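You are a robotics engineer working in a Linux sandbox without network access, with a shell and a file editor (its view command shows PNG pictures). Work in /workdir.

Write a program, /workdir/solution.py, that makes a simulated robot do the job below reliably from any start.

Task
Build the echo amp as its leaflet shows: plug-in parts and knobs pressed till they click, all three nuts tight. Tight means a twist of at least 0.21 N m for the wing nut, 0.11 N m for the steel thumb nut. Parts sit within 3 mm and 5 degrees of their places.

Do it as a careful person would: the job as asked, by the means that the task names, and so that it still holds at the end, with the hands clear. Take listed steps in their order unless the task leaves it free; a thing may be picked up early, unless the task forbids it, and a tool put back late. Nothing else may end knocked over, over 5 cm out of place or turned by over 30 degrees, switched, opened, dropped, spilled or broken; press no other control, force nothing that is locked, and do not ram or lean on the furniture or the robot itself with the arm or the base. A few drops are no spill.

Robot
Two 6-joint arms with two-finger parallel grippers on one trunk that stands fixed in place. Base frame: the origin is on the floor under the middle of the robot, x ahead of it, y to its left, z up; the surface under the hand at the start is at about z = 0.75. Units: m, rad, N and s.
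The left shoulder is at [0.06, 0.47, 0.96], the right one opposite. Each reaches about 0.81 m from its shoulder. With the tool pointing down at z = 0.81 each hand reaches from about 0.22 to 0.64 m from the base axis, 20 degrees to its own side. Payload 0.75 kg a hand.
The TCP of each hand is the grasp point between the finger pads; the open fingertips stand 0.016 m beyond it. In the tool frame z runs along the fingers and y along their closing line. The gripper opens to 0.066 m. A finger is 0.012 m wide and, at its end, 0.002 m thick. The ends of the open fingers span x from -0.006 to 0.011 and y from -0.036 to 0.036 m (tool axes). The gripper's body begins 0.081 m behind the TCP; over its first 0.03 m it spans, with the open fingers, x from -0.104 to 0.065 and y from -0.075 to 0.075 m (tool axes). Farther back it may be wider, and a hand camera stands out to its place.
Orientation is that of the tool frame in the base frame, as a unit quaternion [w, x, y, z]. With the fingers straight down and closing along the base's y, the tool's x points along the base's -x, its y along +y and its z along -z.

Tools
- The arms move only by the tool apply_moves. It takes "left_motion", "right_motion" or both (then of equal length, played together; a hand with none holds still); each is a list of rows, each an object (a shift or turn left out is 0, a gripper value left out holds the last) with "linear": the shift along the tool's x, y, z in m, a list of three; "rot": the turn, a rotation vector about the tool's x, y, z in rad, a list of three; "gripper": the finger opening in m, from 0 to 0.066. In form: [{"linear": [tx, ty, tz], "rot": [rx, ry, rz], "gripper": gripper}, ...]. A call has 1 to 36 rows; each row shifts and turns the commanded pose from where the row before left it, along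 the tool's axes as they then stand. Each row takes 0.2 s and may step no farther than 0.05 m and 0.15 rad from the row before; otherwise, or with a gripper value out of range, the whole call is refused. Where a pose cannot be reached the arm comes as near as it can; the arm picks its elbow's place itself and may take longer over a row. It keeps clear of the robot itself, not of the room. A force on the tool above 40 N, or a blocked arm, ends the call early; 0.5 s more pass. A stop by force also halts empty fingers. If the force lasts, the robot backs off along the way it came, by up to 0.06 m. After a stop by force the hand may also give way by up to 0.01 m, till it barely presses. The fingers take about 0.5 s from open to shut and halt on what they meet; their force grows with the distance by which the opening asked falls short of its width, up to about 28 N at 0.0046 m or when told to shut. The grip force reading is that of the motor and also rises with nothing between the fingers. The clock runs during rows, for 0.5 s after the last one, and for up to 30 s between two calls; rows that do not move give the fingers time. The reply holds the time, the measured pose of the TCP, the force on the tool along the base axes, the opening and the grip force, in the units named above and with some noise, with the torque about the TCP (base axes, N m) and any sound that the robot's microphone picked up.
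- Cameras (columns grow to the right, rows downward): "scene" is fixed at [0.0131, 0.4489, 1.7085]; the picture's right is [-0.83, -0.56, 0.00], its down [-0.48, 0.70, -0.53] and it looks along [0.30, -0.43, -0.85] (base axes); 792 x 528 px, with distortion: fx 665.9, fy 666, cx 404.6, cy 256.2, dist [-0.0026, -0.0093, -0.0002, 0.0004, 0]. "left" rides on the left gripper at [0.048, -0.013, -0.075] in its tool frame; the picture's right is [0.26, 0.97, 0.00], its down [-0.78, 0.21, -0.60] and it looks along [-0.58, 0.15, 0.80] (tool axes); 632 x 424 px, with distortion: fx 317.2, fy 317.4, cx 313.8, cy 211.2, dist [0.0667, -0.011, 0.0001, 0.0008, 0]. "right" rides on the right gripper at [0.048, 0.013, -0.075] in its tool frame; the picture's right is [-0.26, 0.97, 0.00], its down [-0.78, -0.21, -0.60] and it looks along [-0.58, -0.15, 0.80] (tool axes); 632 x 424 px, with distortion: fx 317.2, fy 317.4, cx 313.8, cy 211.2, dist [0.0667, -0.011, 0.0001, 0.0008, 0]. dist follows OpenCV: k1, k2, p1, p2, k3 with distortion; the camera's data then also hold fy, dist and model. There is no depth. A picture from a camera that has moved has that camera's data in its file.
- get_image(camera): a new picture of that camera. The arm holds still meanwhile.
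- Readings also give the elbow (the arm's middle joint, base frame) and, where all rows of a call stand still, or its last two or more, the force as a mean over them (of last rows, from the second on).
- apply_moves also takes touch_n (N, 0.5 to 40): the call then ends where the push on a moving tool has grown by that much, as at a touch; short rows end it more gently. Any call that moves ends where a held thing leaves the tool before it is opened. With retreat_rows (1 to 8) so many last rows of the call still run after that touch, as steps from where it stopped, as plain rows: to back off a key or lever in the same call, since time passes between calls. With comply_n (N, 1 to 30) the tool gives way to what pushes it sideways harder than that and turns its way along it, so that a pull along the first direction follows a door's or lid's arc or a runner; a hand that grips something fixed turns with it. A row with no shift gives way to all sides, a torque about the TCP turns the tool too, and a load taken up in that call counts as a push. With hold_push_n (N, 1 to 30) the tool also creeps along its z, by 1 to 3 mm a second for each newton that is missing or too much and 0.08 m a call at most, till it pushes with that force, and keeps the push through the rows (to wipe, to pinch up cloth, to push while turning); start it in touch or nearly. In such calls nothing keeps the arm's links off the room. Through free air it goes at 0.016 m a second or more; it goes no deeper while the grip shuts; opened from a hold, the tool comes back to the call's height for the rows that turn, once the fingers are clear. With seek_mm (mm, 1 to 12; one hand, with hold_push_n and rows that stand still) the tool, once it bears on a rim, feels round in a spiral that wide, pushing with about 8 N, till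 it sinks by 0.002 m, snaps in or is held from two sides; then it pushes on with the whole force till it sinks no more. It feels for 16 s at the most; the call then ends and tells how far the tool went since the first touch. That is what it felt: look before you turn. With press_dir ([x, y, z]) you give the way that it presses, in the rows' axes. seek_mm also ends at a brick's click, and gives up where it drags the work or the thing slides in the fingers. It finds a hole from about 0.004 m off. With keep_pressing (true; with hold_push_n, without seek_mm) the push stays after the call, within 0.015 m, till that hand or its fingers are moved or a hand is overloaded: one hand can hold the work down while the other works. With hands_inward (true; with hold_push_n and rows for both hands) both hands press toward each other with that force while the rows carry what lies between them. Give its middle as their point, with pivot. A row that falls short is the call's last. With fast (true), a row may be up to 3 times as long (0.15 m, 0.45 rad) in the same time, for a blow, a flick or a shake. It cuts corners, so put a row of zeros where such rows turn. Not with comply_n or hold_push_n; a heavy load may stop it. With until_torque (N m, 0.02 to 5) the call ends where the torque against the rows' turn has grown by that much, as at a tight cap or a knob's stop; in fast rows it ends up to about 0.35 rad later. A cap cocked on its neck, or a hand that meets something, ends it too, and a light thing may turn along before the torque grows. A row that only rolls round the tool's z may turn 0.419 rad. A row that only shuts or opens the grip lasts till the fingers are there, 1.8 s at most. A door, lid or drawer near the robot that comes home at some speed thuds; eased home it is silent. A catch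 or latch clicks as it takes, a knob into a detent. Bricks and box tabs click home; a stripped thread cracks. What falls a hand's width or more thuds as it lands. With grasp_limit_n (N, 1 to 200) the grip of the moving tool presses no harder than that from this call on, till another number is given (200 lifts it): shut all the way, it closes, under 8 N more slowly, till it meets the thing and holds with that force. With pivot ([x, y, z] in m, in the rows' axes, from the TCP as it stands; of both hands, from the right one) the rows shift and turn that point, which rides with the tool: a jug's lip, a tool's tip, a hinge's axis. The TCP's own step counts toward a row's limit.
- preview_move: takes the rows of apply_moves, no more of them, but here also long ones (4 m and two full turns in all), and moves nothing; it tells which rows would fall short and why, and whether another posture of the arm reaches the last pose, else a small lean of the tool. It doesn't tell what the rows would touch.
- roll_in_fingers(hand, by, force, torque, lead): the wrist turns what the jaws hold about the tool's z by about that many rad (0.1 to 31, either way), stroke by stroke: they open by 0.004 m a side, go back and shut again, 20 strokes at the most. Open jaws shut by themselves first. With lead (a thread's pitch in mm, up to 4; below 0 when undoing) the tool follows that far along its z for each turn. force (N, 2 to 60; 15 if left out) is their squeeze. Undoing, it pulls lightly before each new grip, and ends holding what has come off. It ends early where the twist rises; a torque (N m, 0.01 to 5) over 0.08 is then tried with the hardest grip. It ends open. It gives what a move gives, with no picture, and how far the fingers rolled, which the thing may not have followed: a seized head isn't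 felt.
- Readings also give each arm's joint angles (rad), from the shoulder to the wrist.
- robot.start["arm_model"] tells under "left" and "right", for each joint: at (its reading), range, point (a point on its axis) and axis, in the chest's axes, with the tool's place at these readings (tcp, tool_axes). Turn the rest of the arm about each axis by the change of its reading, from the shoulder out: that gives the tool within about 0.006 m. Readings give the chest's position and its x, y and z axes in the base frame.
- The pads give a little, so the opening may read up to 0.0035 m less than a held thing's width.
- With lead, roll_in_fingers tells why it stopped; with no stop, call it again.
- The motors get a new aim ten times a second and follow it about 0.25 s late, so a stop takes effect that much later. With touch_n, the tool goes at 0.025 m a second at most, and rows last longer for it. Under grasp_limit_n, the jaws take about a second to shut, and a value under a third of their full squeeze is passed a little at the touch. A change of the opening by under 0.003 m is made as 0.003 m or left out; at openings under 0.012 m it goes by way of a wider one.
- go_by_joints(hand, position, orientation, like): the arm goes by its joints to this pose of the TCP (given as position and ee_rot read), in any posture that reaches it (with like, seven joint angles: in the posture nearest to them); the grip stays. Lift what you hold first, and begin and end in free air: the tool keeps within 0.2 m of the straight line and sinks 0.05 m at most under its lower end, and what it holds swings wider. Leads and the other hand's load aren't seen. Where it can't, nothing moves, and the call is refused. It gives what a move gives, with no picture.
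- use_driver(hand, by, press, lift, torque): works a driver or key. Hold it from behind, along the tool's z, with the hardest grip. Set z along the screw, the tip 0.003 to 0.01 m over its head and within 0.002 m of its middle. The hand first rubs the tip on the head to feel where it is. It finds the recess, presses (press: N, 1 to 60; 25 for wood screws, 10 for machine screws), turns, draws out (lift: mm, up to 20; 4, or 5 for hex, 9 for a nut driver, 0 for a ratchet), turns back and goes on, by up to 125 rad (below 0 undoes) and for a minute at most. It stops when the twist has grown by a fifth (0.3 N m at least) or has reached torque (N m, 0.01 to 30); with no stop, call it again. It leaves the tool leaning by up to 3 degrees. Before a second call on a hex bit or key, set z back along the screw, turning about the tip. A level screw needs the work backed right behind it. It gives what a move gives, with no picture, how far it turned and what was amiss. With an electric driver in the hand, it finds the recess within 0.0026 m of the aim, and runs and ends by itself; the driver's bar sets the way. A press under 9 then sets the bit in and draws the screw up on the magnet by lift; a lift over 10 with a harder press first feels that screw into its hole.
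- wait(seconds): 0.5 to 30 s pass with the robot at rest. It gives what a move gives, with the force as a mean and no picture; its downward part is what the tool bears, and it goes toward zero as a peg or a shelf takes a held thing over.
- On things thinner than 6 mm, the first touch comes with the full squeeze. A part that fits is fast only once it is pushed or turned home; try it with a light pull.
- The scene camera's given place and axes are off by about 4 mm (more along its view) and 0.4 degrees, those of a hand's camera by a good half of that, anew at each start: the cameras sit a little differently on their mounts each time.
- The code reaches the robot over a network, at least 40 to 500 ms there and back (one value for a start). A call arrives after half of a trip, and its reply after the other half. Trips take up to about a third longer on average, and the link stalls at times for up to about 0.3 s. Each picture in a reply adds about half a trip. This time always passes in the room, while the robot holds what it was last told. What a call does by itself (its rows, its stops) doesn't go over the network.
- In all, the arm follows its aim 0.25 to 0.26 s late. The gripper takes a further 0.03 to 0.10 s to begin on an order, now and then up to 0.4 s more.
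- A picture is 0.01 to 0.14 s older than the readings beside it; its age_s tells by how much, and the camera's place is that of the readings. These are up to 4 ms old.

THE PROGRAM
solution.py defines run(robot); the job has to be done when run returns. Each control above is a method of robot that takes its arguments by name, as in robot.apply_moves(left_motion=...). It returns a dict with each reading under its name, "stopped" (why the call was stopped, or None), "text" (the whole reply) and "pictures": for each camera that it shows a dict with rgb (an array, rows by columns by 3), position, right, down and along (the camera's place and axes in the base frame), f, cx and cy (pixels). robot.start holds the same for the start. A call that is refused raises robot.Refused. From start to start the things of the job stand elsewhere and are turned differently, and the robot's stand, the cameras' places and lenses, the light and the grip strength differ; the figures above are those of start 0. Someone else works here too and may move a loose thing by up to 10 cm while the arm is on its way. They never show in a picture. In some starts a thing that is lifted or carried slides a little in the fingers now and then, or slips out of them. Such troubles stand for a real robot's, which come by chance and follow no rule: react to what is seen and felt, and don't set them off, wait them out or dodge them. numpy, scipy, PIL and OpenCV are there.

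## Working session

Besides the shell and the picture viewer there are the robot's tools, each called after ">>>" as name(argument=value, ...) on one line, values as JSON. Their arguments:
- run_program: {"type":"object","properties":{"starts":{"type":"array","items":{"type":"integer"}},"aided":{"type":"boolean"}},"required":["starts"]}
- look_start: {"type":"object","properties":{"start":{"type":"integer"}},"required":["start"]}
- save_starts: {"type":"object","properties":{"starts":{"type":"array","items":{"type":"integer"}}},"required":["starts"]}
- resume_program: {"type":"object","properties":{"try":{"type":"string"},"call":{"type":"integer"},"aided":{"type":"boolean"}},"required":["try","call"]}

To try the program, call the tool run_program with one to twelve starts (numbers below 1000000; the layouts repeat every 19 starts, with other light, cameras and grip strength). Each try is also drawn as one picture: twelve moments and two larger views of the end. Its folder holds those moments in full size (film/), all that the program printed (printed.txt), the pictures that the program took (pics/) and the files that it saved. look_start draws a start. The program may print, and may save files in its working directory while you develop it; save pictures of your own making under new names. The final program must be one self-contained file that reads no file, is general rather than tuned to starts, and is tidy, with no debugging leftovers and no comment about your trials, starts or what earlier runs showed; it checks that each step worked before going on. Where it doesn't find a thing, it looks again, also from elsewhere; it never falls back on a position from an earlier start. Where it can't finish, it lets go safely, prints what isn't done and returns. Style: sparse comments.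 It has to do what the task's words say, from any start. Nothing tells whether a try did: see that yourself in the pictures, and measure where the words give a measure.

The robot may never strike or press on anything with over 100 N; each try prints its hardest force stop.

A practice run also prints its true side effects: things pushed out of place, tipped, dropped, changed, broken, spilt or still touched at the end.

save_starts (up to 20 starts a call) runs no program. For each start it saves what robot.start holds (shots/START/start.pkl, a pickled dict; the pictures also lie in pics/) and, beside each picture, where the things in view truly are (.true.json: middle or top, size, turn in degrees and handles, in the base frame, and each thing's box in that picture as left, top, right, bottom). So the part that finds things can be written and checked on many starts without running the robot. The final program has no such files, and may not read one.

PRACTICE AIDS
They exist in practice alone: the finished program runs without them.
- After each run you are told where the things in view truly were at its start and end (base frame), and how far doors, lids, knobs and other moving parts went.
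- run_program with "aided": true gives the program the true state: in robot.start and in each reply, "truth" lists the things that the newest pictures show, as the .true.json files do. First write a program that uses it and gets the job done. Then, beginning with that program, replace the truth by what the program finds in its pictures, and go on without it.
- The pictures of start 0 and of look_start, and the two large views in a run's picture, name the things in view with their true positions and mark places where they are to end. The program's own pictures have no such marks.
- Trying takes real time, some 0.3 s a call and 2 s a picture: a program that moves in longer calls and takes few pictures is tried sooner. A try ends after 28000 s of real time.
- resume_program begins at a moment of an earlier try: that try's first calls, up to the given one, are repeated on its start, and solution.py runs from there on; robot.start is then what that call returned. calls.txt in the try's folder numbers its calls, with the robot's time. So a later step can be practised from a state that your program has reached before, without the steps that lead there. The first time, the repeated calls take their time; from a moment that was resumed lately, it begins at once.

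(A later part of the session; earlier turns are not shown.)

>>> run_program(starts=[250,254,244,239,240,241,242,243,245,246,247,248], aided=true)

```text
start 250: the program ran to its end; ended at 2321 s after 1439 calls; force stops 0; side effects: am nut1 is still touched; picture: runs/067_start250/film.png
truly, at the start (base frame, m): amplifier chassis middle [0.527, 0.0, 0.786], turned -90.0 degrees; ring transformer middle [0.377, 0.013, 0.763], turned -146.0 degrees; clamp disc middle [0.354, 0.256, 0.754], turned 36.0 degrees; main board middle [0.563, -0.178, 0.764], turned -90.0 degrees; tone board middle [0.418, -0.391, 0.772], turned 99.0 degrees; amplifier hood middle [0.524, 0.23, 0.795], turned -90.0 degrees; wing nut middle [0.44, 0.427, 0.757], turned -153.0 degrees; capacitor middle [0.388, -0.098, 0.758], turned -142.0 degrees; capacitor middle [0.475, -0.279, 0.758], turned -126.0 degrees; heat sink middle [0.509, -0.35, 0.757], turned 110.0 degrees; relay middle [0.572, -0.277, 0.758], turned 102.0 degrees; blue player module middle [0.395, -0.185, 0.769], turned -107.0 degrees; red radio module middle [0.382, -0.228, 0.769], turned -107.0 degrees; flat fuse middle [0.681, -0.227, 0.753], turned 171.0 degrees; steel thumb nut middle [0.638, -0.433, 0.755], turned 168.0 degrees; steel thumb nut middle [0.637, -0.254, 0.755], turned 65.0 degrees
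truly, at the end (base frame, m): amplifier chassis middle [0.37, 0.016, 0.786], turned -89.0 degrees; tone board middle [0.324, 0.015, 0.802], turned -89.0 degrees; amplifier hood middle [0.37, 0.015, 0.802], turned -89.0 degrees; steel thumb nut middle [0.638, -0.433, 0.755], turned 168.0 degrees; steel thumb nut middle [0.466, 0.229, 0.775], turned 79.0 degrees; amplifier knob middle [0.439, 0.378, 0.758], turned -170.0 degrees; amplifier knob middle [0.502, 0.479, 0.758], turned 45.0 degrees; amplifier knob middle [0.589, 0.423, 0.758], turned 62.0 degrees; amplifier knob middle [0.369, 0.161, 0.758], turned -135.0 degrees; short white lead middle [0.363, -0.535, 0.752]; short white lead middle [0.445, -0.535, 0.752]; wide white plug middle [0.342, -0.622, 0.754], turned -90.0 degrees; narrow white plug middle [0.384, -0.621, 0.753], turned 93.0 degrees; wide white plug middle [0.424, -0.622, 0.754], turned -90.0 degrees; amplifier leaflet middle [0.678, 0.025, 0.897], turned -89.0 degrees; narrow white plug middle [0.466, -0.621, 0.753], turned 93.0 degrees
#597 v58 s7 the fuse is not in the fingers as it was [check_grip:1983 < lift:2191 < fetch:2202]
#1087 v120 s15 the thumb nut is not in the fingers as it was [check_grip:1983 < lift:2191 < fetch:2202]
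#1174 v122 s15 the thumb nut is not in the fingers as it was [check_grip:1983 < lift:2191 < fetch:2202]
#1263 v124 s15 the thumb nut is not in the fingers as it was [check_grip:1983 < lift:2191 < fetch:2202]
#1354 v126 s15 the thumb nut is not in the fingers as it was [check_grip:1983 < lift:2191 < fetch:2202]
#1439 v128 s15 the thumb nut is not in the fingers as it was [check_grip:1983 < lift:2191 < fetch:2202]
CRASH KeyError('enough')build:2508
undone 6 wall 30 cpu 224

start 254: the program ran to its end; ended at 1941 s after 1587 calls; force stops 0; side effects: none; picture: runs/067_start254/film.png
truly, at the start (base frame, m): amplifier chassis middle [0.518, 0.074, 0.786], turned -97.0 degrees; ring transformer middle [0.369, 0.096, 0.763], turned 37.0 degrees; clamp disc middle [0.351, 0.293, 0.754], turned -75.0 degrees; main board middle [0.547, -0.133, 0.764], turned -84.0 degrees; tone board middle [0.403, -0.304, 0.775], turned -64.0 degrees; amplifier hood middle [0.499, 0.351, 0.795], turned -105.0 degrees; wing nut middle [0.366, 0.515, 0.757], turned -127.0 degrees; capacitor middle [0.571, -0.406, 0.758], turned -89.0 degrees; capacitor middle [0.553, -0.286, 0.758], turned 56.0 degrees; heat sink middle [0.666, -0.349, 0.757], turned -10.0 degrees; relay middle [0.608, -0.36, 0.758], turned 32.0 degrees; blue player module middle [0.393, -0.135, 0.769], turned -86.0 degrees; red radio module middle [0.396, -0.18, 0.769], turned -86.0 degrees; flat fuse middle [0.695, -0.258, 0.753], turned 141.0 degrees; steel thumb nut middle [0.446, -0.094, 0.755], turned 135.0 degrees; steel thumb nut middle [0.664, -0.196, 0.755], turned -121.0 degrees
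truly, at the end (base frame, m): amplifier chassis middle [0.37, 0.018, 0.786], turned -94.0 degrees; amplifier hood middle [0.369, 0.018, 0.802], turned -94.0 degrees; steel thumb nut middle [0.348, -0.068, 0.816], turned -5.0 degrees; steel thumb nut middle [0.359, 0.107, 0.816], turned -161.0 degrees; amplifier knob middle [0.323, 0.003, 0.821], turned -63.0 degrees; amplifier knob middle [0.325, 0.041, 0.821], turned 19.0 degrees; amplifier knob middle [0.321, -0.035, 0.821], turned -164.0 degrees; amplifier knob middle [0.328, 0.079, 0.821], turned -86.0 degrees; short white lead middle [0.363, -0.485, 0.752]; wide white plug middle [0.342, -0.571, 0.754], turned -90.0 degrees; narrow white plug middle [0.384, -0.571, 0.753], turned 93.0 degrees; short white lead middle [0.445, -0.485, 0.752]; wide white plug middle [0.424, -0.571, 0.754], turned -90.0 degrees; narrow white plug middle [0.466, -0.571, 0.753], turned 93.0 degrees; wide white plug middle [0.506, -0.571, 0.754], turned -90.0 degrees; short white lead middle [0.527, -0.485, 0.752]

undone 0 wall 29 cpu 136

start 244: the program ran to its end; ended at 3474 s after 2051 calls; force stops 1, the hardest at 40 N; side effects: none; picture: runs/067_start244/film.png
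truly, at the start (base frame, m): amplifier chassis middle [0.439, -0.086, 0.786], turned 91.0 degrees; ring transformer middle [0.313, -0.043, 0.763], turned -111.0 degrees; clamp disc middle [0.317, 0.175, 0.754], turned -107.0 degrees; main board middle [0.516, -0.28, 0.764], turned -80.0 degrees; tone board middle [0.349, -0.402, 0.777], turned -89.0 degrees; amplifier hood middle [0.465, 0.14, 0.795], turned -86.0 degrees; wing nut middle [0.623, 0.191, 0.757], turned -170.0 degrees; capacitor middle [0.278, -0.155, 0.758], turned -46.0 degrees; capacitor middle [0.285, -0.36, 0.758], turned -61.0 degrees; heat sink middle [0.422, -0.425, 0.757], turned 12.0 degrees; relay middle [0.56, -0.393, 0.758], turned 52.0 degrees; blue player module middle [0.363, -0.257, 0.769], turned -102.0 degrees; red radio module middle [0.353, -0.301, 0.769], turned -102.0 degrees; flat fuse middle [0.608, -0.304, 0.753], turned 13.0 degrees; steel thumb nut middle [0.363, -0.57, 0.755], turned -10.0 degrees; steel thumb nut middle [0.513, -0.515, 0.755], turned -55.0 degrees
truly, at the end (base frame, m): amplifier chassis middle [0.31, 0.018, 0.786], turned 86.0 degrees; amplifier hood middle [0.311, 0.018, 0.802], turned 86.0 degrees; steel thumb nut middle [0.32, -0.071, 0.816], turned 175.0 degrees; steel thumb nut middle [0.333, 0.104, 0.816], turned 35.0 degrees; amplifier knob middle [0.355, -0.004, 0.821], turned -159.0 degrees; amplifier knob middle [0.36, 0.072, 0.821], turned -47.0 degrees; amplifier knob middle [0.352, -0.042, 0.821], turned 139.0 degrees; amplifier knob middle [0.357, 0.034, 0.821], turned -145.0 degrees; short white lead middle [0.313, -0.635, 0.752]; short white lead middle [0.395, -0.635, 0.752]; module holder middle [0.349, -0.303, 0.754], turned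 -102.0 degrees; narrow board rest middle [0.433, -0.298, 0.755], turned -90.0 degrees; short white lead middle [0.477, -0.635, 0.752]; narrow white plug middle [0.334, -0.721, 0.753], turned 93.0 degrees; wide white plug middle [0.374, -0.721, 0.754], turned -90.0 degrees; narrow white plug middle [0.416, -0.721, 0.753], turned 93.0 degrees
#195 v18 s0 the wing nut is not where it was [lose:1621 < check:1955 < take:1958 < lif]
#354 v29 s2 the ring transformer is not in the fingers as it was [check_grip:1983 < lift:2191 < fetch:2202]
#802 v73 s7 stopped (right hand): the force on the tool passed its  [call:1037 < go:1078 < sink:1103 < set_do]
undone 0 wall 40 cpu 221

start 239: the program ran to its end; ended at 2384 s after 1720 calls; force stops 0; side effects: none; picture: runs/067_start239/film.png
truly, at the start (base frame, m): amplifier chassis middle [0.466, -0.017, 0.786], turned -84.0 degrees; ring transformer middle [0.306, -0.095, 0.763], turned -137.0 degrees; clamp disc middle [0.594, 0.312, 0.754], turned 58.0 degrees; main board middle [0.497, -0.23, 0.764], turned -99.0 degrees; tone board middle [0.369, -0.499, 0.779], turned -81.0 degrees; amplifier hood middle [0.467, 0.222, 0.795], turned -94.0 degrees; wing nut middle [0.291, 0.156, 0.757], turned 104.0 degrees; capacitor middle [0.316, -0.248, 0.758], turned 11.0 degrees; capacitor middle [0.554, -0.395, 0.758], turned -13.0 degrees; heat sink middle [0.285, -0.189, 0.757], turned -131.0 degrees; relay middle [0.298, -0.337, 0.758], turned 45.0 degrees; blue player module middle [0.377, -0.171, 0.769], turned -89.0 degrees; red radio module middle [0.377, -0.216, 0.769], turned -89.0 degrees; flat fuse middle [0.429, -0.148, 0.753], turned 180.0 degrees; steel thumb nut middle [0.557, -0.313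, 0.755], turned -174.0 degrees; steel thumb nut middle [0.349, -0.449, 0.755], turned -140.0 degrees
truly, at the end (base frame, m): amplifier chassis middle [0.316, -0.007, 0.786], turned -86.0 degrees; amplifier hood middle [0.316, -0.007, 0.802], turned -86.0 degrees; steel thumb nut middle [0.294, 0.08, 0.816], turned 176.0 degrees; steel thumb nut middle [0.306, -0.096, 0.816], turned 62.0 degrees; amplifier knob middle [0.273, -0.067, 0.821], turned 114.0 degrees; amplifier knob middle [0.266, 0.047, 0.821], turned 111.0 degrees; amplifier knob middle [0.268, 0.009, 0.821], turned 49.0 degrees; amplifier knob middle [0.271, -0.029, 0.821], turned -153.0 degrees; short white lead middle [0.313, -0.585, 0.752]; short white lead middle [0.395, -0.585, 0.752]; short white lead middle [0.477, -0.585, 0.752]; narrow white plug middle [0.334, -0.671, 0.753], turned 93.0 degrees; wide white plug middle [0.292, -0.671, 0.754], turned -90.0 degrees; wide white plug middle [0.374, -0.672, 0.754], turned -92.0 degrees; narrow white plug middle [0.416, -0.671, 0.753], turned 93.0 degrees; wide white plug middle [0.456, -0.671, 0.754], turned -90.0 degrees
#243 v16 s4 the wing nut is not where it was [lose:1621 < check:1955 < take:1958 < lif]
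#1283 v142 s16 no thumb nut is in sight [pick:2451 < fill:2459 < work:2496]
undone 0 wall 34 cpu 190

start 240: the program ran to its end; ended at 2432 s after 1790 calls; force stops 0; side effects: none; picture: runs/067_start240/film.png
truly, at the start (base frame, m): amplifier chassis middle [0.516, 0.053, 0.786], turned -91.0 degrees; ring transformer middle [0.356, 0.069, 0.763], turned 174.0 degrees; clamp disc middle [0.376, 0.474, 0.754], turned -57.0 degrees; main board middle [0.547, -0.132, 0.764], turned -85.0 degrees; tone board middle [0.665, -0.269, 0.772], turned -2.0 degrees; amplifier hood middle [0.495, 0.331, 0.795], turned -89.0 degrees; wing nut middle [0.612, 0.434, 0.757], turned -24.0 degrees; capacitor middle [0.347, -0.143, 0.758], turned 160.0 degrees; capacitor middle [0.579, -0.32, 0.758], turned -24.0 degrees; heat sink middle [0.663, -0.36, 0.757], turned 155.0 degrees; relay middle [0.325, -0.069, 0.758], turned -118.0 degrees; blue player module middle [0.424, -0.102, 0.769], turned -92.0 degrees; red radio module middle [0.422, -0.147, 0.769], turned -92.0 degrees; flat fuse middle [0.481, -0.229, 0.753], turned 91.0 degrees; steel thumb nut middle [0.557, -0.262, 0.755], turned 127.0 degrees; steel thumb nut middle [0.482, -0.382, 0.755], turned -57.0 degrees
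truly, at the end (base frame, m): amplifier chassis middle [0.355, 0.045, 0.786], turned -91.0 degrees; amplifier hood middle [0.355, 0.044, 0.802], turned -91.0 degrees; steel thumb nut middle [0.339, 0.133, 0.816], turned -168.0 degrees; steel thumb nut middle [0.338, -0.043, 0.816], turned 161.0 degrees; amplifier knob middle [0.309, 0.103, 0.821], turned 165.0 degrees; amplifier knob middle [0.308, 0.027, 0.821], turned -158.0 degrees; amplifier knob middle [0.308, -0.011, 0.821], turned 40.0 degrees; amplifier knob middle [0.309, 0.065, 0.821], turned -174.0 degrees; short white lead middle [0.363, -0.485, 0.752]; wide white plug middle [0.342, -0.572, 0.754], turned -90.0 degrees; narrow white plug middle [0.384, -0.571, 0.753], turned 93.0 degrees; short white lead middle [0.445, -0.485, 0.752]; wide white plug middle [0.424, -0.572, 0.754], turned -90.0 degrees; narrow white plug middle [0.466, -0.571, 0.753], turned 93.0 degrees; wide white plug middle [0.506, -0.572, 0.754], turned -90.0 degrees; short white lead middle [0.527, -0.485, 0.752]
#88 v3 s0 the relay is not where it was [lose:1621 < check:1955 < take:1958 < lif]
undone 0 wall 33 cpu 163

start 241: the program ran to its end; ended at 2342 s after 1584 calls; force stops 0; side effects: none; picture: runs/067_start241/film.png
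truly, at the start (base frame, m): amplifier chassis middle [0.432, -0.029, 0.786], turned -178.0 degrees; ring transformer middle [0.302, 0.287, 0.763], turned 158.0 degrees; clamp disc middle [0.628, 0.172, 0.754], turned 178.0 degrees; main board middle [0.505, -0.315, 0.764], turned -85.0 degrees; tone board middle [0.433, -0.162, 0.772], turned 156.0 degrees; amplifier hood middle [0.473, 0.177, 0.795], turned -90.0 degrees; wing nut middle [0.291, 0.129, 0.757], turned -148.0 degrees; capacitor middle [0.604, -0.393, 0.758], turned 72.0 degrees; capacitor middle [0.355, -0.443, 0.758], turned 174.0 degrees; heat sink middle [0.545, -0.432, 0.757], turned 9.0 degrees; relay middle [0.291, -0.165, 0.758], turned -107.0 degrees; blue player module middle [0.286, -0.259, 0.769], turned -71.0 degrees; red radio module middle [0.301, -0.302, 0.769], turned -71.0 degrees; flat fuse middle [0.306, -0.4, 0.753], turned 68.0 degrees; steel thumb nut middle [0.469, -0.417, 0.755], turned 81.0 degrees; steel thumb nut middle [0.488, -0.551, 0.755], turned -117.0 degrees
truly, at the end (base frame, m): amplifier chassis middle [0.346, -0.08, 0.786], turned 174.0 degrees; amplifier hood middle [0.347, -0.08, 0.802], turned 174.0 degrees; steel thumb nut middle [0.26, -0.056, 0.816], turned -86.0 degrees; steel thumb nut middle [0.435, -0.073, 0.816], turned 106.0 degrees; amplifier knob middle [0.294, -0.028, 0.821], turned 76.0 degrees; amplifier knob middle [0.37, -0.036, 0.821], turned 143.0 degrees; amplifier knob middle [0.407, -0.04, 0.821], turned 65.0 degrees; amplifier knob middle [0.332, -0.032, 0.821], turned 130.0 degrees; short white lead middle [0.313, -0.635, 0.752]; short white lead middle [0.395, -0.635, 0.752]; module holder middle [0.298, -0.303, 0.754],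 turned -71.0 degrees; narrow board rest middle [0.433, -0.298, 0.755], turned -90.0 degrees; short white lead middle [0.477, -0.635, 0.752]; wide board rest middle [0.505, -0.315, 0.755], turned -85.0 degrees; narrow white plug middle [0.334, -0.721, 0.753], turned 93.0 degrees; wide white plug middle [0.292, -0.721, 0.754], turned -90.0 degrees

undone 0 wall 32 cpu 154

start 242: the program ran to its end; ended at 2654 s after 1677 calls; force stops 0; side effects: none; picture: runs/067_start242/film.png
truly, at the start (base frame, m): amplifier chassis middle [0.418, 0.112, 0.786], turned 174.0 degrees; ring transformer middle [0.398, 0.256, 0.763], turned 147.0 degrees; clamp disc middle [0.379, 0.435, 0.754], turned -127.0 degrees; main board middle [0.573, -0.077, 0.764], turned -85.0 degrees; tone board middle [0.578, -0.334, 0.772], turned 173.0 degrees; amplifier hood middle [0.53, 0.376, 0.795], turned -93.0 degrees; wing nut middle [0.327, 0.318, 0.757], turned 43.0 degrees; capacitor middle [0.495, -0.197, 0.758], turned -7.0 degrees; capacitor middle [0.334, -0.04, 0.758], turned -130.0 degrees; heat sink middle [0.583, -0.2, 0.757], turned 21.0 degrees; relay middle [0.561, 0.103, 0.758], turned -9.0 degrees; blue player module middle [0.418, -0.043, 0.769], turned -87.0 degrees; red radio module middle [0.42, -0.088, 0.769], turned -87.0 degrees; flat fuse middle [0.455, -0.276, 0.753], turned 99.0 degrees; steel thumb nut middle [0.442, -0.338, 0.755], turned 119.0 degrees; amplifier knob middle [0.398, 0.541, 0.758], turned 1.0 degrees
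truly, at the end (base frame, m): amplifier chassis middle [0.393, 0.098, 0.786], turned -179.0 degrees; amplifier hood middle [0.393, 0.098, 0.802], turned -179.0 degrees; steel thumb nut middle [0.48, 0.116, 0.816], turned -72.0 degrees; steel thumb nut middle [0.304, 0.113, 0.816], turned 37.0 degrees; amplifier knob middle [0.372, 0.144, 0.821], turned 43.0 degrees; amplifier knob middle [0.448, 0.146, 0.821], turned -151.0 degrees; amplifier knob middle [0.41, 0.145, 0.821], turned 6.0 degrees; amplifier knob middle [0.334, 0.143, 0.821], turned -73.0 degrees; wide white plug middle [0.342, -0.522, 0.754], turned -90.0 degrees; short white lead middle [0.363, -0.435, 0.752]; narrow white plug middle [0.384, -0.521, 0.753], turned 93.0 degrees; wide white plug middle [0.424, -0.522, 0.754], turned -90.0 degrees; short white lead middle [0.445, -0.435, 0.752]; narrow white plug middle [0.466, -0.521, 0.753], turned 93.0 degrees; wide white plug middle [0.506, -0.522, 0.754], turned -90.0 degrees; short white lead middle [0.527, -0.435, 0.752]

undone 0 wall 34 cpu 153

start 243: the program ran to its end; ended at 2263 s after 1739 calls; force stops 0; side effects: none; picture: runs/067_start243/film.png
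truly, at the start (base frame, m): amplifier chassis middle [0.424, -0.052, 0.786], turned 87.0 degrees; ring transformer middle [0.334, 0.144, 0.763], turned 13.0 degrees; clamp disc middle [0.297, -0.076, 0.754], turned -146.0 degrees; main board middle [0.504, -0.266, 0.764], turned -92.0 degrees; tone board middle [0.366, -0.479, 0.772], turned 90.0 degrees; amplifier hood middle [0.46, 0.178, 0.795], turned -86.0 degrees; wing nut middle [0.432, 0.346, 0.757], turned 133.0 degrees; capacitor middle [0.518, -0.44, 0.758], turned -159.0 degrees; capacitor middle [0.391, -0.204, 0.758], turned -141.0 degrees; heat sink middle [0.314, -0.541, 0.757], turned 81.0 degrees; relay middle [0.593, -0.434, 0.758], turned 101.0 degrees; blue player module middle [0.362, -0.264, 0.769], turned -104.0 degrees; red radio module middle [0.352, -0.308, 0.769], turned -104.0 degrees; flat fuse middle [0.474, -0.403, 0.753], turned -59.0 degrees; steel thumb nut middle [0.442, -0.455, 0.755], turned -155.0 degrees; steel thumb nut middle [0.278, -0.387, 0.755], turned 114.0 degrees
truly, at the end (base frame, m): amplifier chassis middle [0.329, -0.048, 0.786], turned 84.0 degrees; amplifier hood middle [0.329, -0.048, 0.802], turned 84.0 degrees; steel thumb nut middle [0.336, -0.137, 0.816], turned 43.0 degrees; steel thumb nut middle [0.354, 0.038, 0.816], turned 57.0 degrees; amplifier knob middle [0.376, -0.033, 0.821], turned -38.0 degrees; amplifier knob middle [0.38, 0.005, 0.821], turned 25.0 degrees; amplifier knob middle [0.369, -0.109, 0.821], turned 31.0 degrees; amplifier knob middle [0.372, -0.071, 0.821], turned 38.0 degrees; short white lead middle [0.313, -0.635, 0.752]; short white lead middle [0.395, -0.635, 0.752]; module holder middle [0.348, -0.31, 0.754],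 turned -103.0 degrees; narrow board rest middle [0.433, -0.298, 0.755], turned -90.0 degrees; short white lead middle [0.477, -0.635, 0.752]; narrow white plug middle [0.334, -0.721, 0.753], turned 93.0 degrees; wide white plug middle [0.374, -0.722, 0.754], turned -90.0 degrees; narrow white plug middle [0.416, -0.721, 0.753], turned 93.0 degrees
#443 v43 s5 the tone board is not where it was [lose:1621 < check:1955 < take:1958 < lif]
#797 v86 s10 the capacitor is not in the fingers as it was [check_grip:1983 < enter:2234 < insert:22]
undone 0 wall 32 cpu 191

start 245: the program ran to its end; ended at 2514 s after 1741 calls; force stops 0; side effects: none; picture: runs/067_start245/film.png
truly, at the start (base frame, m): amplifier chassis middle [0.454, -0.015, 0.786], turned -101.0 degrees; ring transformer middle [0.31, 0.021, 0.763], turned 6.0 degrees; clamp disc middle [0.469, 0.393, 0.754], turned 159.0 degrees; main board middle [0.497, -0.221, 0.764], turned -103.0 degrees; tone board middle [0.363, -0.296, 0.772], turned 171.0 degrees; amplifier hood middle [0.461, 0.237, 0.795], turned -86.0 degrees; wing nut middle [0.632, 0.268, 0.757], turned 142.0 degrees; capacitor middle [0.425, -0.478, 0.758], turned -10.0 degrees; capacitor middle [0.616, -0.305, 0.758], turned -45.0 degrees; heat sink middle [0.347, -0.4, 0.757], turned 133.0 degrees; relay middle [0.569, -0.284, 0.758], turned 109.0 degrees; blue player module middle [0.312, -0.104, 0.769], turned -108.0 degrees; red radio module middle [0.299, -0.146, 0.769], turned -108.0 degrees; flat fuse middle [0.342, -0.516, 0.753], turned 71.0 degrees; steel thumb nut middle [0.596, -0.357, 0.755], turned -53.0 degrees; steel thumb nut middle [0.533, -0.363, 0.755], turned -48.0 degrees
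truly, at the end (base frame, m): amplifier chassis middle [0.337, 0.032, 0.786], turned -101.0 degrees; amplifier hood middle [0.337, 0.032, 0.802], turned -101.0 degrees; steel thumb nut middle [0.339, 0.122, 0.816], turned -45.0 degrees; steel thumb nut middle [0.305, -0.051, 0.816], turned 171.0 degrees; amplifier knob middle [0.303, 0.097, 0.821], turned 45.0 degrees; amplifier knob middle [0.288, 0.022, 0.821], turned -155.0 degrees; amplifier knob middle [0.281, -0.015, 0.821], turned -41.0 degrees; amplifier knob middle [0.296, 0.06, 0.821], turned 70.0 degrees; short white lead middle [0.313, -0.585, 0.752]; short white lead middle [0.395, -0.585, 0.752]; short white lead middle [0.477, -0.585, 0.752]; narrow white plug middle [0.334, -0.671, 0.753], turned 93.0 degrees; wide white plug middle [0.374, -0.672, 0.754], turned -90.0 degrees; wide white plug middle [0.292, -0.672, 0.754], turned -90.0 degrees; narrow white plug middle [0.416, -0.671, 0.753], turned 93.0 degrees; wide white plug middle [0.456, -0.672, 0.754], turned -90.0 degrees
#1005 v130 s14 stopped in row 4 (left hand): the held thing left the t [call:1037 < follow:1055 < steer:1899 < t]
undone 0 wall 34 cpu 172

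start 246: the program ran to its end; ended at 2392 s after 1837 calls; force stops 0; side effects: none; picture: runs/067_start246/film.png
truly, at the start (base frame, m): amplifier chassis middle [0.451, 0.135, 0.786], turned -104.0 degrees; ring transformer middle [0.399, 0.53, 0.763], turned 4.0 degrees; clamp disc middle [0.311, 0.122, 0.754], turned -167.0 degrees; main board middle [0.513, -0.078, 0.764], turned -90.0 degrees; tone board middle [0.322, -0.024, 0.772], turned 92.0 degrees; amplifier hood middle [0.473, 0.377, 0.795], turned -90.0 degrees; wing nut middle [0.309, 0.371, 0.757], turned 116.0 degrees; capacitor middle [0.379, -0.348, 0.758], turned -107.0 degrees; capacitor middle [0.442, -0.207, 0.758], turned -147.0 degrees; heat sink middle [0.322, -0.214, 0.757], turned -76.0 degrees; relay middle [0.519, -0.239, 0.758], turned -68.0 degrees; blue player module middle [0.376, -0.044, 0.769], turned -95.0 degrees; red radio module middle [0.372, -0.089, 0.769], turned -95.0 degrees; flat fuse middle [0.466, -0.136, 0.753], turned -116.0 degrees; steel thumb nut middle [0.649, -0.211, 0.755], turned -175.0 degrees; steel thumb nut middle [0.583, -0.166, 0.755], turned -27.0 degrees
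truly, at the end (base frame, m): amplifier chassis middle [0.338, 0.111, 0.786], turned -99.0 degrees; amplifier hood middle [0.339, 0.111, 0.802], turned -99.0 degrees; steel thumb nut middle [0.309, 0.027, 0.816], turned -177.0 degrees; steel thumb nut middle [0.336, 0.201, 0.816], turned -56.0 degrees; amplifier knob middle [0.302, 0.175, 0.821], turned -102.0 degrees; amplifier knob middle [0.284, 0.063, 0.821], turned -52.0 degrees; amplifier knob middle [0.296, 0.138, 0.821], turned -149.0 degrees; amplifier knob middle [0.29, 0.1, 0.821], turned -54.0 degrees; narrow white plug middle [0.334, -0.521, 0.753], turned 93.0 degrees; wide white plug middle [0.292, -0.521, 0.754], turned -90.0 degrees; short white lead middle [0.313, -0.435, 0.752]; wide white plug middle [0.374, -0.521, 0.754], turned -90.0 degrees; short white lead middle [0.395, -0.435, 0.752]; narrow white plug middle [0.416, -0.521, 0.753], turned 93.0 degrees; wide white plug middle [0.456, -0.521, 0.754], turned -90.0 degrees; green handset middle [0.508, -0.632, 0.831], turned -90.0 degrees
#85 v3 s0 the clamp disc is not where it was [lose:1621 < check:1955 < take:1958 < lif]
#744 v77 s8 the relay has slipped off its socket [insert:2276 < fill:2464 < work:2496]
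undone 0 wall 33 cpu 176

start 247: the program ran to its end; ended at 2677 s after 1815 calls; force stops 0; side effects: none; picture: runs/067_start247/film.png
truly, at the start (base frame, m): amplifier chassis middle [0.466, -0.03, 0.786], turned -88.0 degrees; ring transformer middle [0.346, 0.15, 0.763], turned -51.0 degrees; clamp disc middle [0.307, -0.032, 0.754], turned -39.0 degrees; main board middle [0.513, -0.228, 0.764], turned -90.0 degrees; tone board middle [0.512, -0.314, 0.772], turned 0.0 degrees; amplifier hood middle [0.488, 0.214, 0.795], turned 89.0 degrees; wing nut middle [0.394, 0.392, 0.757], turned -120.0 degrees; capacitor middle [0.454, -0.504, 0.758], turned 93.0 degrees; capacitor middle [0.373, -0.202, 0.758], turned 28.0 degrees; heat sink middle [0.578, -0.266, 0.757], turned -21.0 degrees; relay middle [0.313, -0.348, 0.758], turned 6.0 degrees; blue player module middle [0.311, -0.207, 0.769], turned -108.0 degrees; red radio module middle [0.297, -0.25, 0.769], turned -108.0 degrees; flat fuse middle [0.597, -0.384, 0.753], turned 28.0 degrees; steel thumb nut middle [0.387, -0.346, 0.755], turned -18.0 degrees; amplifier knob middle [0.514, 0.354, 0.758], turned -56.0 degrees
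truly, at the end (base frame, m): amplifier chassis middle [0.321, 0.01, 0.786], turned -86.0 degrees; amplifier hood middle [0.321, 0.009, 0.802], turned -86.0 degrees; steel thumb nut middle [0.31, -0.079, 0.816], turned 100.0 degrees; steel thumb nut middle [0.299, 0.097, 0.816], turned 49.0 degrees; amplifier knob middle [0.273, 0.027, 0.821], turned -37.0 degrees; amplifier knob middle [0.278, -0.049, 0.821], turned 100.0 degrees; amplifier knob middle [0.271, 0.064, 0.821], turned -93.0 degrees; amplifier knob middle [0.276, -0.011, 0.821], turned -71.0 degrees; short white lead middle [0.313, -0.585, 0.752]; short white lead middle [0.395, -0.585, 0.752]; short white lead middle [0.477, -0.585, 0.752]; narrow white plug middle [0.334, -0.671, 0.753], turned 93.0 degrees; wide white plug middle [0.292, -0.671, 0.754], turned -90.0 degrees; wide white plug middle [0.374, -0.671, 0.754], turned -90.0 degrees; narrow white plug middle [0.416, -0.671, 0.753], turned 93.0 degrees; module holder middle [0.294, -0.254, 0.754], turned -109.0 degrees
#542 v60 s8 the relay is not where it was [lose:1621 < check:1955 < take:1958 < lif]
#1691 v198 s20 no way to bring the knob to its place [lift:2181 < fetch:2202 < insert:2264 < f]
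undone 0 wall 35 cpu 179

start 248: the program ran to its end; ended at 2082 s after 1593 calls; force stops 0; side effects: none; picture: runs/067_start248/film.png
truly, at the start (base frame, m): amplifier chassis middle [0.47, 0.07, 0.786], turned -94.0 degrees; ring transformer middle [0.318, 0.172, 0.763], turned 83.0 degrees; clamp disc middle [0.32, 0.277, 0.754], turned 170.0 degrees; main board middle [0.489, -0.134, 0.764], turned -92.0 degrees; tone board middle [0.402, -0.305, 0.772], turned -1.0 degrees; amplifier hood middle [0.47, 0.344, 0.795], turned -95.0 degrees; wing nut middle [0.282, 0.361, 0.757], turned 53.0 degrees; capacitor middle [0.503, -0.407, 0.758], turned -17.0 degrees; capacitor middle [0.415, -0.365, 0.758], turned 134.0 degrees; heat sink middle [0.313, -0.241, 0.757], turned 54.0 degrees; relay middle [0.59, -0.277, 0.758], turned 67.0 degrees; blue player module middle [0.367, -0.086, 0.769], turned -91.0 degrees; red radio module middle [0.366, -0.131, 0.769], turned -91.0 degrees; flat fuse middle [0.62, -0.206, 0.753], turned 120.0 degrees; steel thumb nut middle [0.284, -0.419, 0.755], turned 71.0 degrees; steel thumb nut middle [0.318, 0.031, 0.755], turned 78.0 degrees
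truly, at the end (base frame, m): amplifier chassis middle [0.317, 0.071, 0.786], turned -89.0 degrees; tone board middle [0.27, 0.07, 0.802], turned -89.0 degrees; amplifier hood middle [0.316, 0.071, 0.802], turned -89.0 degrees; steel thumb nut middle [0.3, 0.003, 0.818], turned -114.0 degrees; steel thumb nut middle [0.299, 0.159, 0.816], turned -80.0 degrees; amplifier knob middle [0.49, 0.495, 0.758], turned 154.0 degrees; amplifier knob middle [0.405, 0.529, 0.758], turned 22.0 degrees; amplifier knob middle [0.603, 0.356, 0.758], turned -73.0 degrees; amplifier knob middle [0.349, 0.492, 0.758], turned -39.0 degrees; short white lead middle [0.313, -0.485, 0.752]; short white lead middle [0.395, -0.485, 0.752]; narrow white plug middle [0.334, -0.571, 0.753], turned 93.0 degrees; wide white plug middle [0.374, -0.571, 0.754], turned -90.0 degrees; wide white plug middle [0.292, -0.571, 0.754], turned -90.0 degrees; narrow white plug middle [0.416, -0.571, 0.753], turned 93.0 degrees; short white lead middle [0.477, -0.485, 0.752]
#583 v65 s8 the relay is not where it was [lose:1621 < check:1955 < take:1958 < lif]
#1320 v151 s16 the grip missed the thumb nut [screw:2339 < fill:2466 < work:2496]
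#1390 v152 s16 the thumb nut is not on its thread [lose:1621 < screw:2331 < fill:2466 < wor]
#1456 v152 s16 no thumb nut is in sight [pick:2451 < fill:2459 < work:2496]
#1521 v152 s16 no thumb nut is in sight [pick:2451 < fill:2459 < work:2496]
#1586 v152 s16 no thumb nut is in sight [pick:2451 < fill:2459 < work:2496]
undone 5 wall 30 cpu 209
```

```bash
cd /workdir/dev; sed -n '/s15/,$p' ../runs/067_start250/log.txt | cut -c1-200 | head -90; cat e16.py
```

```text
SAVED s15_2 call 1049 t 1673.1
===== 15 thumb nut
PLAN thumb nut right grip 5 14 tilt 24 at [ 632. -254.  750.] stop (array([500.,   0., 750.]), 0) 9.3
  v116 r|thumb 0.96/52 0.7 2.2
  v117 r|thumb 0.96/51 0.0 0.2
  v118 r|thumb 0.83/52 0.7 0.0
PLAN thumb nut left grip 6 14 tilt 24 at [500.  -1. 750.] stop (array([450., 230., 750.]), 0) 6.2
  v119 l|thumb NO 1.00/10 0.0 0.0

FAIL Failed('the thumb nut is not in the fingers as it was') check_grip:1983 < lift:2191 < fetch:2202 < insert:2264 < fill:2464 < work:2496
SAVED f3 call 1087 t 1744.6
Setback: the thumb nut is not in the fingers as it was.
  v120 l|thumb 0.87/72 3.3 0.1
SAVED s15_3 call 1162 t 1868.2
===== 15 thumb nut
PLAN thumb nut left grip 0 14 tilt 0 at [463. 221. 750.] stop None 0.0
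  v121 l

FAIL Failed('the thumb nut is not in the fingers as it was') check_grip:1983 < lift:2191 < fetch:2202 < insert:2264 < fill:2464 < work:2496
SAVED f4 call 1174 t 1884.8
Setback: the thumb nut is not in the fingers as it was.
  v122 l|thumb 0.80/61 1.2 0.0
|thum 1.36* 1.13* 0.68 0.66 0.63 0.63 0.59 0.59 0.57SAVED s15_4 call 1247 t 2008.5
===== 15 thumb nut
PLAN thumb nut left grip 0 14 tilt 0 at [461. 229. 750.] stop None 0.0
  v123 l

FAIL Failed('the thumb nut is not in the fingers as it was') check_grip:1983 < lift:2191 < fetch:2202 < insert:2264 < fill:2464 < work:2496
SAVED f5 call 1263 t 2029.5
Setback: the thumb nut is not in the fingers as it was.
  v124 l|thumb 0.81/62 3.0 0.0
|thum 1.45* 1.26* 0.82 0.73 0.56 0.51 0.45 0.30SAVED s15_5 call 1336 t 2155.7
===== 15 thumb nut
PLAN thumb nut left grip 0 14 tilt 0 at [462. 228. 750.] stop None 0.0
  v125 l

FAIL Failed('the thumb nut is not in the fingers as it was') check_grip:1983 < lift:2191 < fetch:2202 < insert:2264 < fill:2464 < work:2496
SAVED f6 call 1354 t 2178.8
Setback: the thumb nut is not in the fingers as it was.
  v126 l|thumb 0.87/67 1.7 0.0
|thum 1.47* 1.20* 0.72 0.63 0.56 0.50 0.47 0.34SAVED s15_6 call 1427 t 2303.6
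===== 15 thumb nut
PLAN thumb nut left grip 0 14 tilt 0 at [462. 229. 750.] stop None 0.0
  v127 l|thumb NO 0.65/13 0.0 0.0

FAIL Failed('the thumb nut is not in the fingers as it was') check_grip:1983 < lift:2191 < fetch:2202 < insert:2264 < fill:2464 < work:2496
SAVED f7 call 1439 t 2319.8
def run(robot): drive(robot)
```

```bash
cd /workdir/dev; cat src/p9_bench.py | sed -n 1,260p
```

```text
# ---------------------------------------------------------------- handling things

# Tool poses, from a point, that show the point at a slant between the open fingers.
PEEKS = np.array([pose(R=DOWN @ about(Y, lean * DEG)) @ pose((back, 0, -height))
                  for lean in LEANS[:9] for back, height in ((55, 50), (70, 85))])


class Bench(World):
    """The arms' skills at the table."""

    def travel(self, arm, goal, opening=None):
        if not self.other(arm).parked:
            self.park(self.other(arm))
        arm.parked = False
        self.steer(arm, goal, opening)

    def park(self, arm):
        side = np.sign(arm.shoulder[Y])
        self.steer(arm, pose((330, side * 480, 980), about(Z, -side * 0.3) @ DOWN))
        arm.parked = True

    def steer(self, arm, goal, opening=None, again=True):
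        """Moves over everything to a pose. Near full stretch, friction alone may stop the arm; then it goes on once."""
        cargo = apply(arm.held.local, arm.held.shape.points) if arm.held else np.zeros((0, 3))
        path = route(self.room(), arm, goal, max(arm.gap, opening or 0), cargo)
        motions = np.diff([arm.exact_joints()] + path, axis=0)
        path = [q + arm.trail(motion) for q, motion in zip(path, motions) if np.abs(motion).max() > 0.004]
        try:
            arm.follow(path + path[-1:])
        except Overloaded:
            if not again or arm.spare_reach(arm.T) > 50:
                raise
            self.steer(arm, goal, opening, False)
        if opening is not None and abs(opening - arm.opening) > 0.5:
            arm.grip(opening)
        arm.lead = np.zeros(6)

    def settle(self, arm, goal, sideways, upward):
        for _ in range(5):
            arm.land(goal)
            miss = apply(arm.T, PINCH) - apply(goal, PINCH)
            if norm(miss[:2]) < sideways and abs(miss[Z]) < upward:
                break

    def find_top(self, thing):
        """Looks at an end of a lying part to learn which end is its top."""
        tools = shifted(YAWS[:, None] @ PEEKS, thing.middle).reshape(-1, 4, 4)
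        room, costs, votes = self.room([thing]), [], []
        for arm in self.arms:
            ways = (tools @ arm.camera.local)[:, :3, 3] - thing.middle
            sight = thing.middle + np.linspace(0.15, 1, 30)[:, None, None] * ways
            hidden = (sight[..., Z] < room.maps[4][room.cells(sight)]).any(0)
            costs.append(grasp_costs(self.room(), arm, raised(tools, -10), 52, 0.1) + 9 * hidden + norm(ways) / 40
                         + 8 * (1 - np.abs(unit(ways) @ thing.T[:3, Z])))
        costs = np.array(costs)
        for _ in range(4):
            a, k = np.unravel_index(costs.argmin(), costs.shape)
            costs[a, norm(tools[:, :3, 3] - tools[k, :3, 3]) < 35] += 3
            arm = self.arms[a]
            self.travel(arm, tools[k], 66)
            if (arm.camera.place - thing.middle) @ thing.T[:3, Z] < 0:
                thing.local, votes = swivelled(thing.local, thing.shape), [-vote for vote in votes]
            view = self.view(arm)
            if not self.measure(view, arm, thing, NUDGED):
                self.lose(thing, "is not where it was")
            marked, plain = (view.shades(view.project(apply(thing.fit.T, points))[None])[0].mean(0)
                             for points in thing.kind.badge)
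            silver = shade(SILVER) - shade(thing.shape.colour)
            votes.append((marked - plain) @ silver / (silver @ silver) - 0.24)
            self.note(view, arm, f"top {thing.name} {np.round(votes, 2)} {thing.fit.share:.2f}")  # DEV
            if abs(sum(votes)) > 0.12:
                break
        if sum(votes) < 0:
            thing.local = swivelled(thing.local, thing.shape)
        thing.top_known = True

    def take(self, arm, thing, grip):
        start, width = thing.middle, grip.width

        def goal():
            return thing.T @ grip.T

        def check(least):
            if not self.measure(self.view(arm), arm, thing, NUDGED, least) or norm(thing.middle - start) > 12:
                self.lose(thing, "is not where it was")

        self.travel(arm, raised(goal(), 42), self.room([thing]).opening(goal(), grip))
        check(0.55)
        arm.land(raised(goal(), 14))
        check(0.42)
        if arm.opening < width + 11 and width < 50:
            self.settle(arm, raised(goal(), 7), 0.8, 1.5)
            arm.sink(arm.place[Z] - goal()[Z, 3])
            print("   tight", thing.name, (arm.place - goal()[:3, 3]).round(1))  # DEV
        else:
            self.settle(arm, goal(), 1.0, 0.8)
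        off = twist_between(np.eye(4), inverse(arm.T) @ goal())
        arm.grip(0)
        if not max(width - 4.5 if grip.fine < MAKESHIFT else 0, 0.55 * width) < arm.gap < width + 2:
            raise Failed(f"the grip missed the {thing.name}")
        if thing.kind not in self.origins or not (thing.askew or self.on_amp(thing)):
            self.origins[thing.kind] = thing.T
        thing.reset(arm, nudged(np.eye(4), off * (1, 0, 1, 0, 1, 0)) @ inverse(grip.T), IN_HAND)
        arm.held, arm.load, arm.hold, thing.askew = thing, thing.kind.weight, grip, False

    def check_grip(self, arm, at_amp=False):
        """Measures how the held thing lies in the fingers."""
        thing = arm.held
        seen = self.look(arm, thing, SLIPPED, at_amp)
        slid = norm(apply(thing.local @ arm.hold.T, PINCH) - PINCH)
        print("   slid", round(slid, 1), round(arm.gap, 1)) if slid > 3 else None  # DEV
        if not seen or slid > 7 or arm.gap < 0.5 * arm.hold.width:
            raise Failed(f"the {thing.name} is not in the fingers as it was")

    def let_go(self, arm, parent):
        thing, arm.held, arm.load = arm.held, None, 0.0
        thing.attach(parent)
        arm.grip(self.room([thing]).opening(arm.T, arm.hold))
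        arm.rise(35)

    def set_down(self, arm, T, checked=True):
        thing = arm.held

        def goal(height):
            return raised(T @ inverse(thing.local), height)

        self.travel(arm, goal(25))
        if checked:
            self.check_grip(arm)
        arm.land(goal(4))
        arm.sink(thing.place[Z] - T[Z, 3] + 1)
        self.let_go(arm, None)
        thing.reset(None, T, SET_DOWN)
        if not self.look(arm, thing, doubt=NUDGED):
            self.lose(thing, "did not stay as it was set down")

    def refuge(self, arm):
        """Where to put down what the hand carries: a small thing on a bare spot, a large one where it came from."""
        thing, room = arm.held, self.room()
        poses, cramped = self.spots(room, thing, thing.place)
        poses = poses[:, None] @ thing.kind.turns
        costs = grasp_costs(room, arm, poses @ inverse(thing.local), arm.hold.width, 0.3) + cramped[:, None] + tilt_of(poses)
        if thing.shape.radius > 35 or np.isinf(costs).all():
            return self.origins[thing.kind]
        return poses[np.unravel_index(costs.argmin(), costs.shape)]

    def free(self, arm):
        """Puts down what the hand carries, opens it and lifts it clear."""
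        thing = arm.held
        for _ in range(2):
            with suppress(Failed):
                arm.pause()
                if arm.held and not thing.mounted and arm.gap > 1.5:
                    arm.rise(25)
                    self.set_down(arm, self.refuge(arm), checked=False)
        if arm.held and thing.mounted:
            thing.attach(None if thing is self.chassis else self.chassis)
        elif arm.held:
            self.forget(thing)
        arm.held, arm.load = None, 0.0
        with suppress(Stopped):
            arm.grip(min(arm.gap + 10, 66))
            arm.rise(45)

    def drag(self, arm, goal):
        """Pulls what the hand grips along the table till the tool is at the goal."""
        lead = np.zeros(6)
        for _ in range(10):
            way = twist_between(arm.T, goal)
            if norm(way[:2]) < 5:
                break
            q = arm.joints(nudged(arm.T, way * min(1, 20 / norm(way[:2]))))
            arm.go(q + lead)
            lead = np.clip(lead + 0.6 * (q - arm.exact_joints()), -0.1, 0.1)
        arm.go(arm.exact_joints())

    def haul(self, chassis, goal):
        """Slides the chassis over the table."""
        costs = self.costs(self.room([chassis]), CHASSIS, [chassis.T, goal], 0.3).sum(0)[..., 0]
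        a, g = np.unravel_index(costs.argmin(), costs.shape)
        if np.isinf(costs.min()):
            raise Failed("the chassis is out of reach")
        arm = self.arms[a]
        self.take(arm, chassis, CHASSIS.grips[g])
        for _ in range(8):
            chassis.loosen(NUDGED / 4 + IN_HAND / 4)
            way = twist_between(chassis.T, goal) if self.look(arm, chassis, doubt=NUDGED) else np.zeros(6)
            print("   haul", arm.name, way[:3].round(), (way[3:] / DEG).round(1), round(arm.gap, 1))  # DEV
            if norm(way[:2]) < 7:
                break
            self.drag(arm, nudged(chassis.T, way * min(1, 45 / norm(way[:2]))) @ inverse(chassis.local))
        self.let_go(arm, None)
        chassis.reset(None, CHASSIS.resting(chassis.T), HAULED)
        if not self.look(arm, chassis, doubt=NUDGED):
            raise Failed("the chassis is not where it was left")

    def spots(self, room, thing, goal):
        """Poses in which to set a thing down, for either arm and between the two, and how cramped they are."""
        if thing.kind is HOOD and self.on_amp(thing):
            return self.origins[HOOD][None], np.zeros(1)
        grid = np.array([(x, y, TABLE_Z) for x in range(290, 640, 10) for y in range(-520, 530, 10)])
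        sole, large = thing.shape.footprint(0, 10), thing.shape.radius > 50
        free = np.max([room.free_radius(grid[:, None] + apply(T, sole)).min(1) for T in YAWS[:12]], 0)
        far = np.array([norm(grid[:, :2] - arm.shoulder[:2]) for arm in self.arms])
        detour = norm(grid - thing.place) + norm(grid - goal)
        merits = [np.minimum(free, 90) - 0.5 * np.maximum(np.abs(d - 420) - 50, 0) - 0.05 * detour for d in far]
        merits += [np.minimum(free, 40) - 0.5 * np.maximum(far[k], 650) - np.maximum(far[1 - k], 560) for k in (0, 1)]
        merits += [np.minimum(free, 55) - np.maximum(far.max(0), 570)]
        chosen, left = [], free > 12
        for merit in merits * (4 if large else 2):
            if left.any():
                chosen.append(np.where(left, merit, -np.inf).argmax())
                left &= norm(grid - grid[chosen[-1]]) > 25
        kind, tilt = thing.kind, tilt_of(thing.T)
        rests = [rest for rest in kind.rests if tilt_of(rest) < 2.5] if kind.lies or tilt > 1 else kind.rests[:1]
        poses = kind.poses(rests + [kind.flip] * int(tilt > 2.5) + kind.teeters * int(tilt > 1))
        poses = shifted(poses, grid[chosen, None]).reshape(-1, 4, 4)
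        free = room.free_radius(placed(poses, sole if thing.kind is HOOD else thing.shape.points)).min(1)
        return poses[free > 10], np.maximum(50 - free[free > 10], 0) / 20

    def costs(self, room, kind, poses, lean_cost, askew=False):
        """Grasp costs by pose, arm, grip and symmetric turn of the part."""
        tools = np.reshape(poses, (-1, 1, 1, 4, 4)) @ kind.turns @ kind.tools[:, None]
        costs = [grasp_costs(room, arm, tools, kind.widths[:, None], lean_cost, askew) for arm in self.arms]
        grazes = (kind is TONE) * (kind.fines < MAKESHIFT)[:, None] * (tilt_of(np.reshape(poses, (-1, 1, 1, 1, 4, 4))) > 1)
        return np.stack(costs, 1) + kind.fines[:, None] + 25 * grazes

    def plan(self, thing, site, without=()):
        """The arm and grip to take a thing with and where to set it down first, if any. With no site, it is put aside."""
        kind, room, toll = thing.kind, self.room([thing, *without]), REGRASP * (1 + thing.regrasps / 2)
        here = self.costs(room, kind, thing.T, 0.3, thing.askew)[0]
        here = here if np.isfinite(here).any() else self.costs(room, kind, thing.T, 0.3, True)[0]
        direct = np.full(here.shape[:2], np.inf)
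        if site:
            direct = self.costs(room, kind, site.T, 1e3 if site.torque else 2.0)[0].min(-1)
            direct[:, kind.fines >= MAKESHIFT] = np.inf
        onward = direct
        if (here.min(-1) + direct).min() > toll:
            poses, cramped = self.spots(room, thing, site.T[:3, 3] if site else thing.place)
            there = self.costs(room, kind, poses, 0.3) + cramped[:, None, None, None] / 2
            detour = norm(poses[:, :3, 3] - thing.place) / 400
            for _ in range(4):
                beyond = (there.min(-1) + onward).min((1, 2)) if site else detour
                through = there + toll + beyond[:, None, None, None]
                onward = np.minimum(direct, through.min((0, 3), initial=np.inf))
        total = here + onward[..., None]
        a, g, turn_index = np.unravel_index(total.argmin(), total.shape)
        if total.min() > 100:
            return None
        stop = None
        if direct[a, g] > onward[a, g]:
            k, other_turn = np.unravel_index(through[:, a, g].argmin(), through[:, a, g].shape)
            stop = poses[k] @ kind.turns[other_turn]
        self.total = total.min()  # DEV
        return self.arms[a], g, kind.turns[turn_index], stop

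    def ease(self, thing, without=(), ghosts=()):
        """The cost of the best grip on a thing where it lies, as if other things were gone or were there."""
        room = Room(self.ground, self.bodies([thing, *without]) + list(ghosts))
        return self.costs(room, thing.kind, thing.T, 0.3, thing.askew).min()
```

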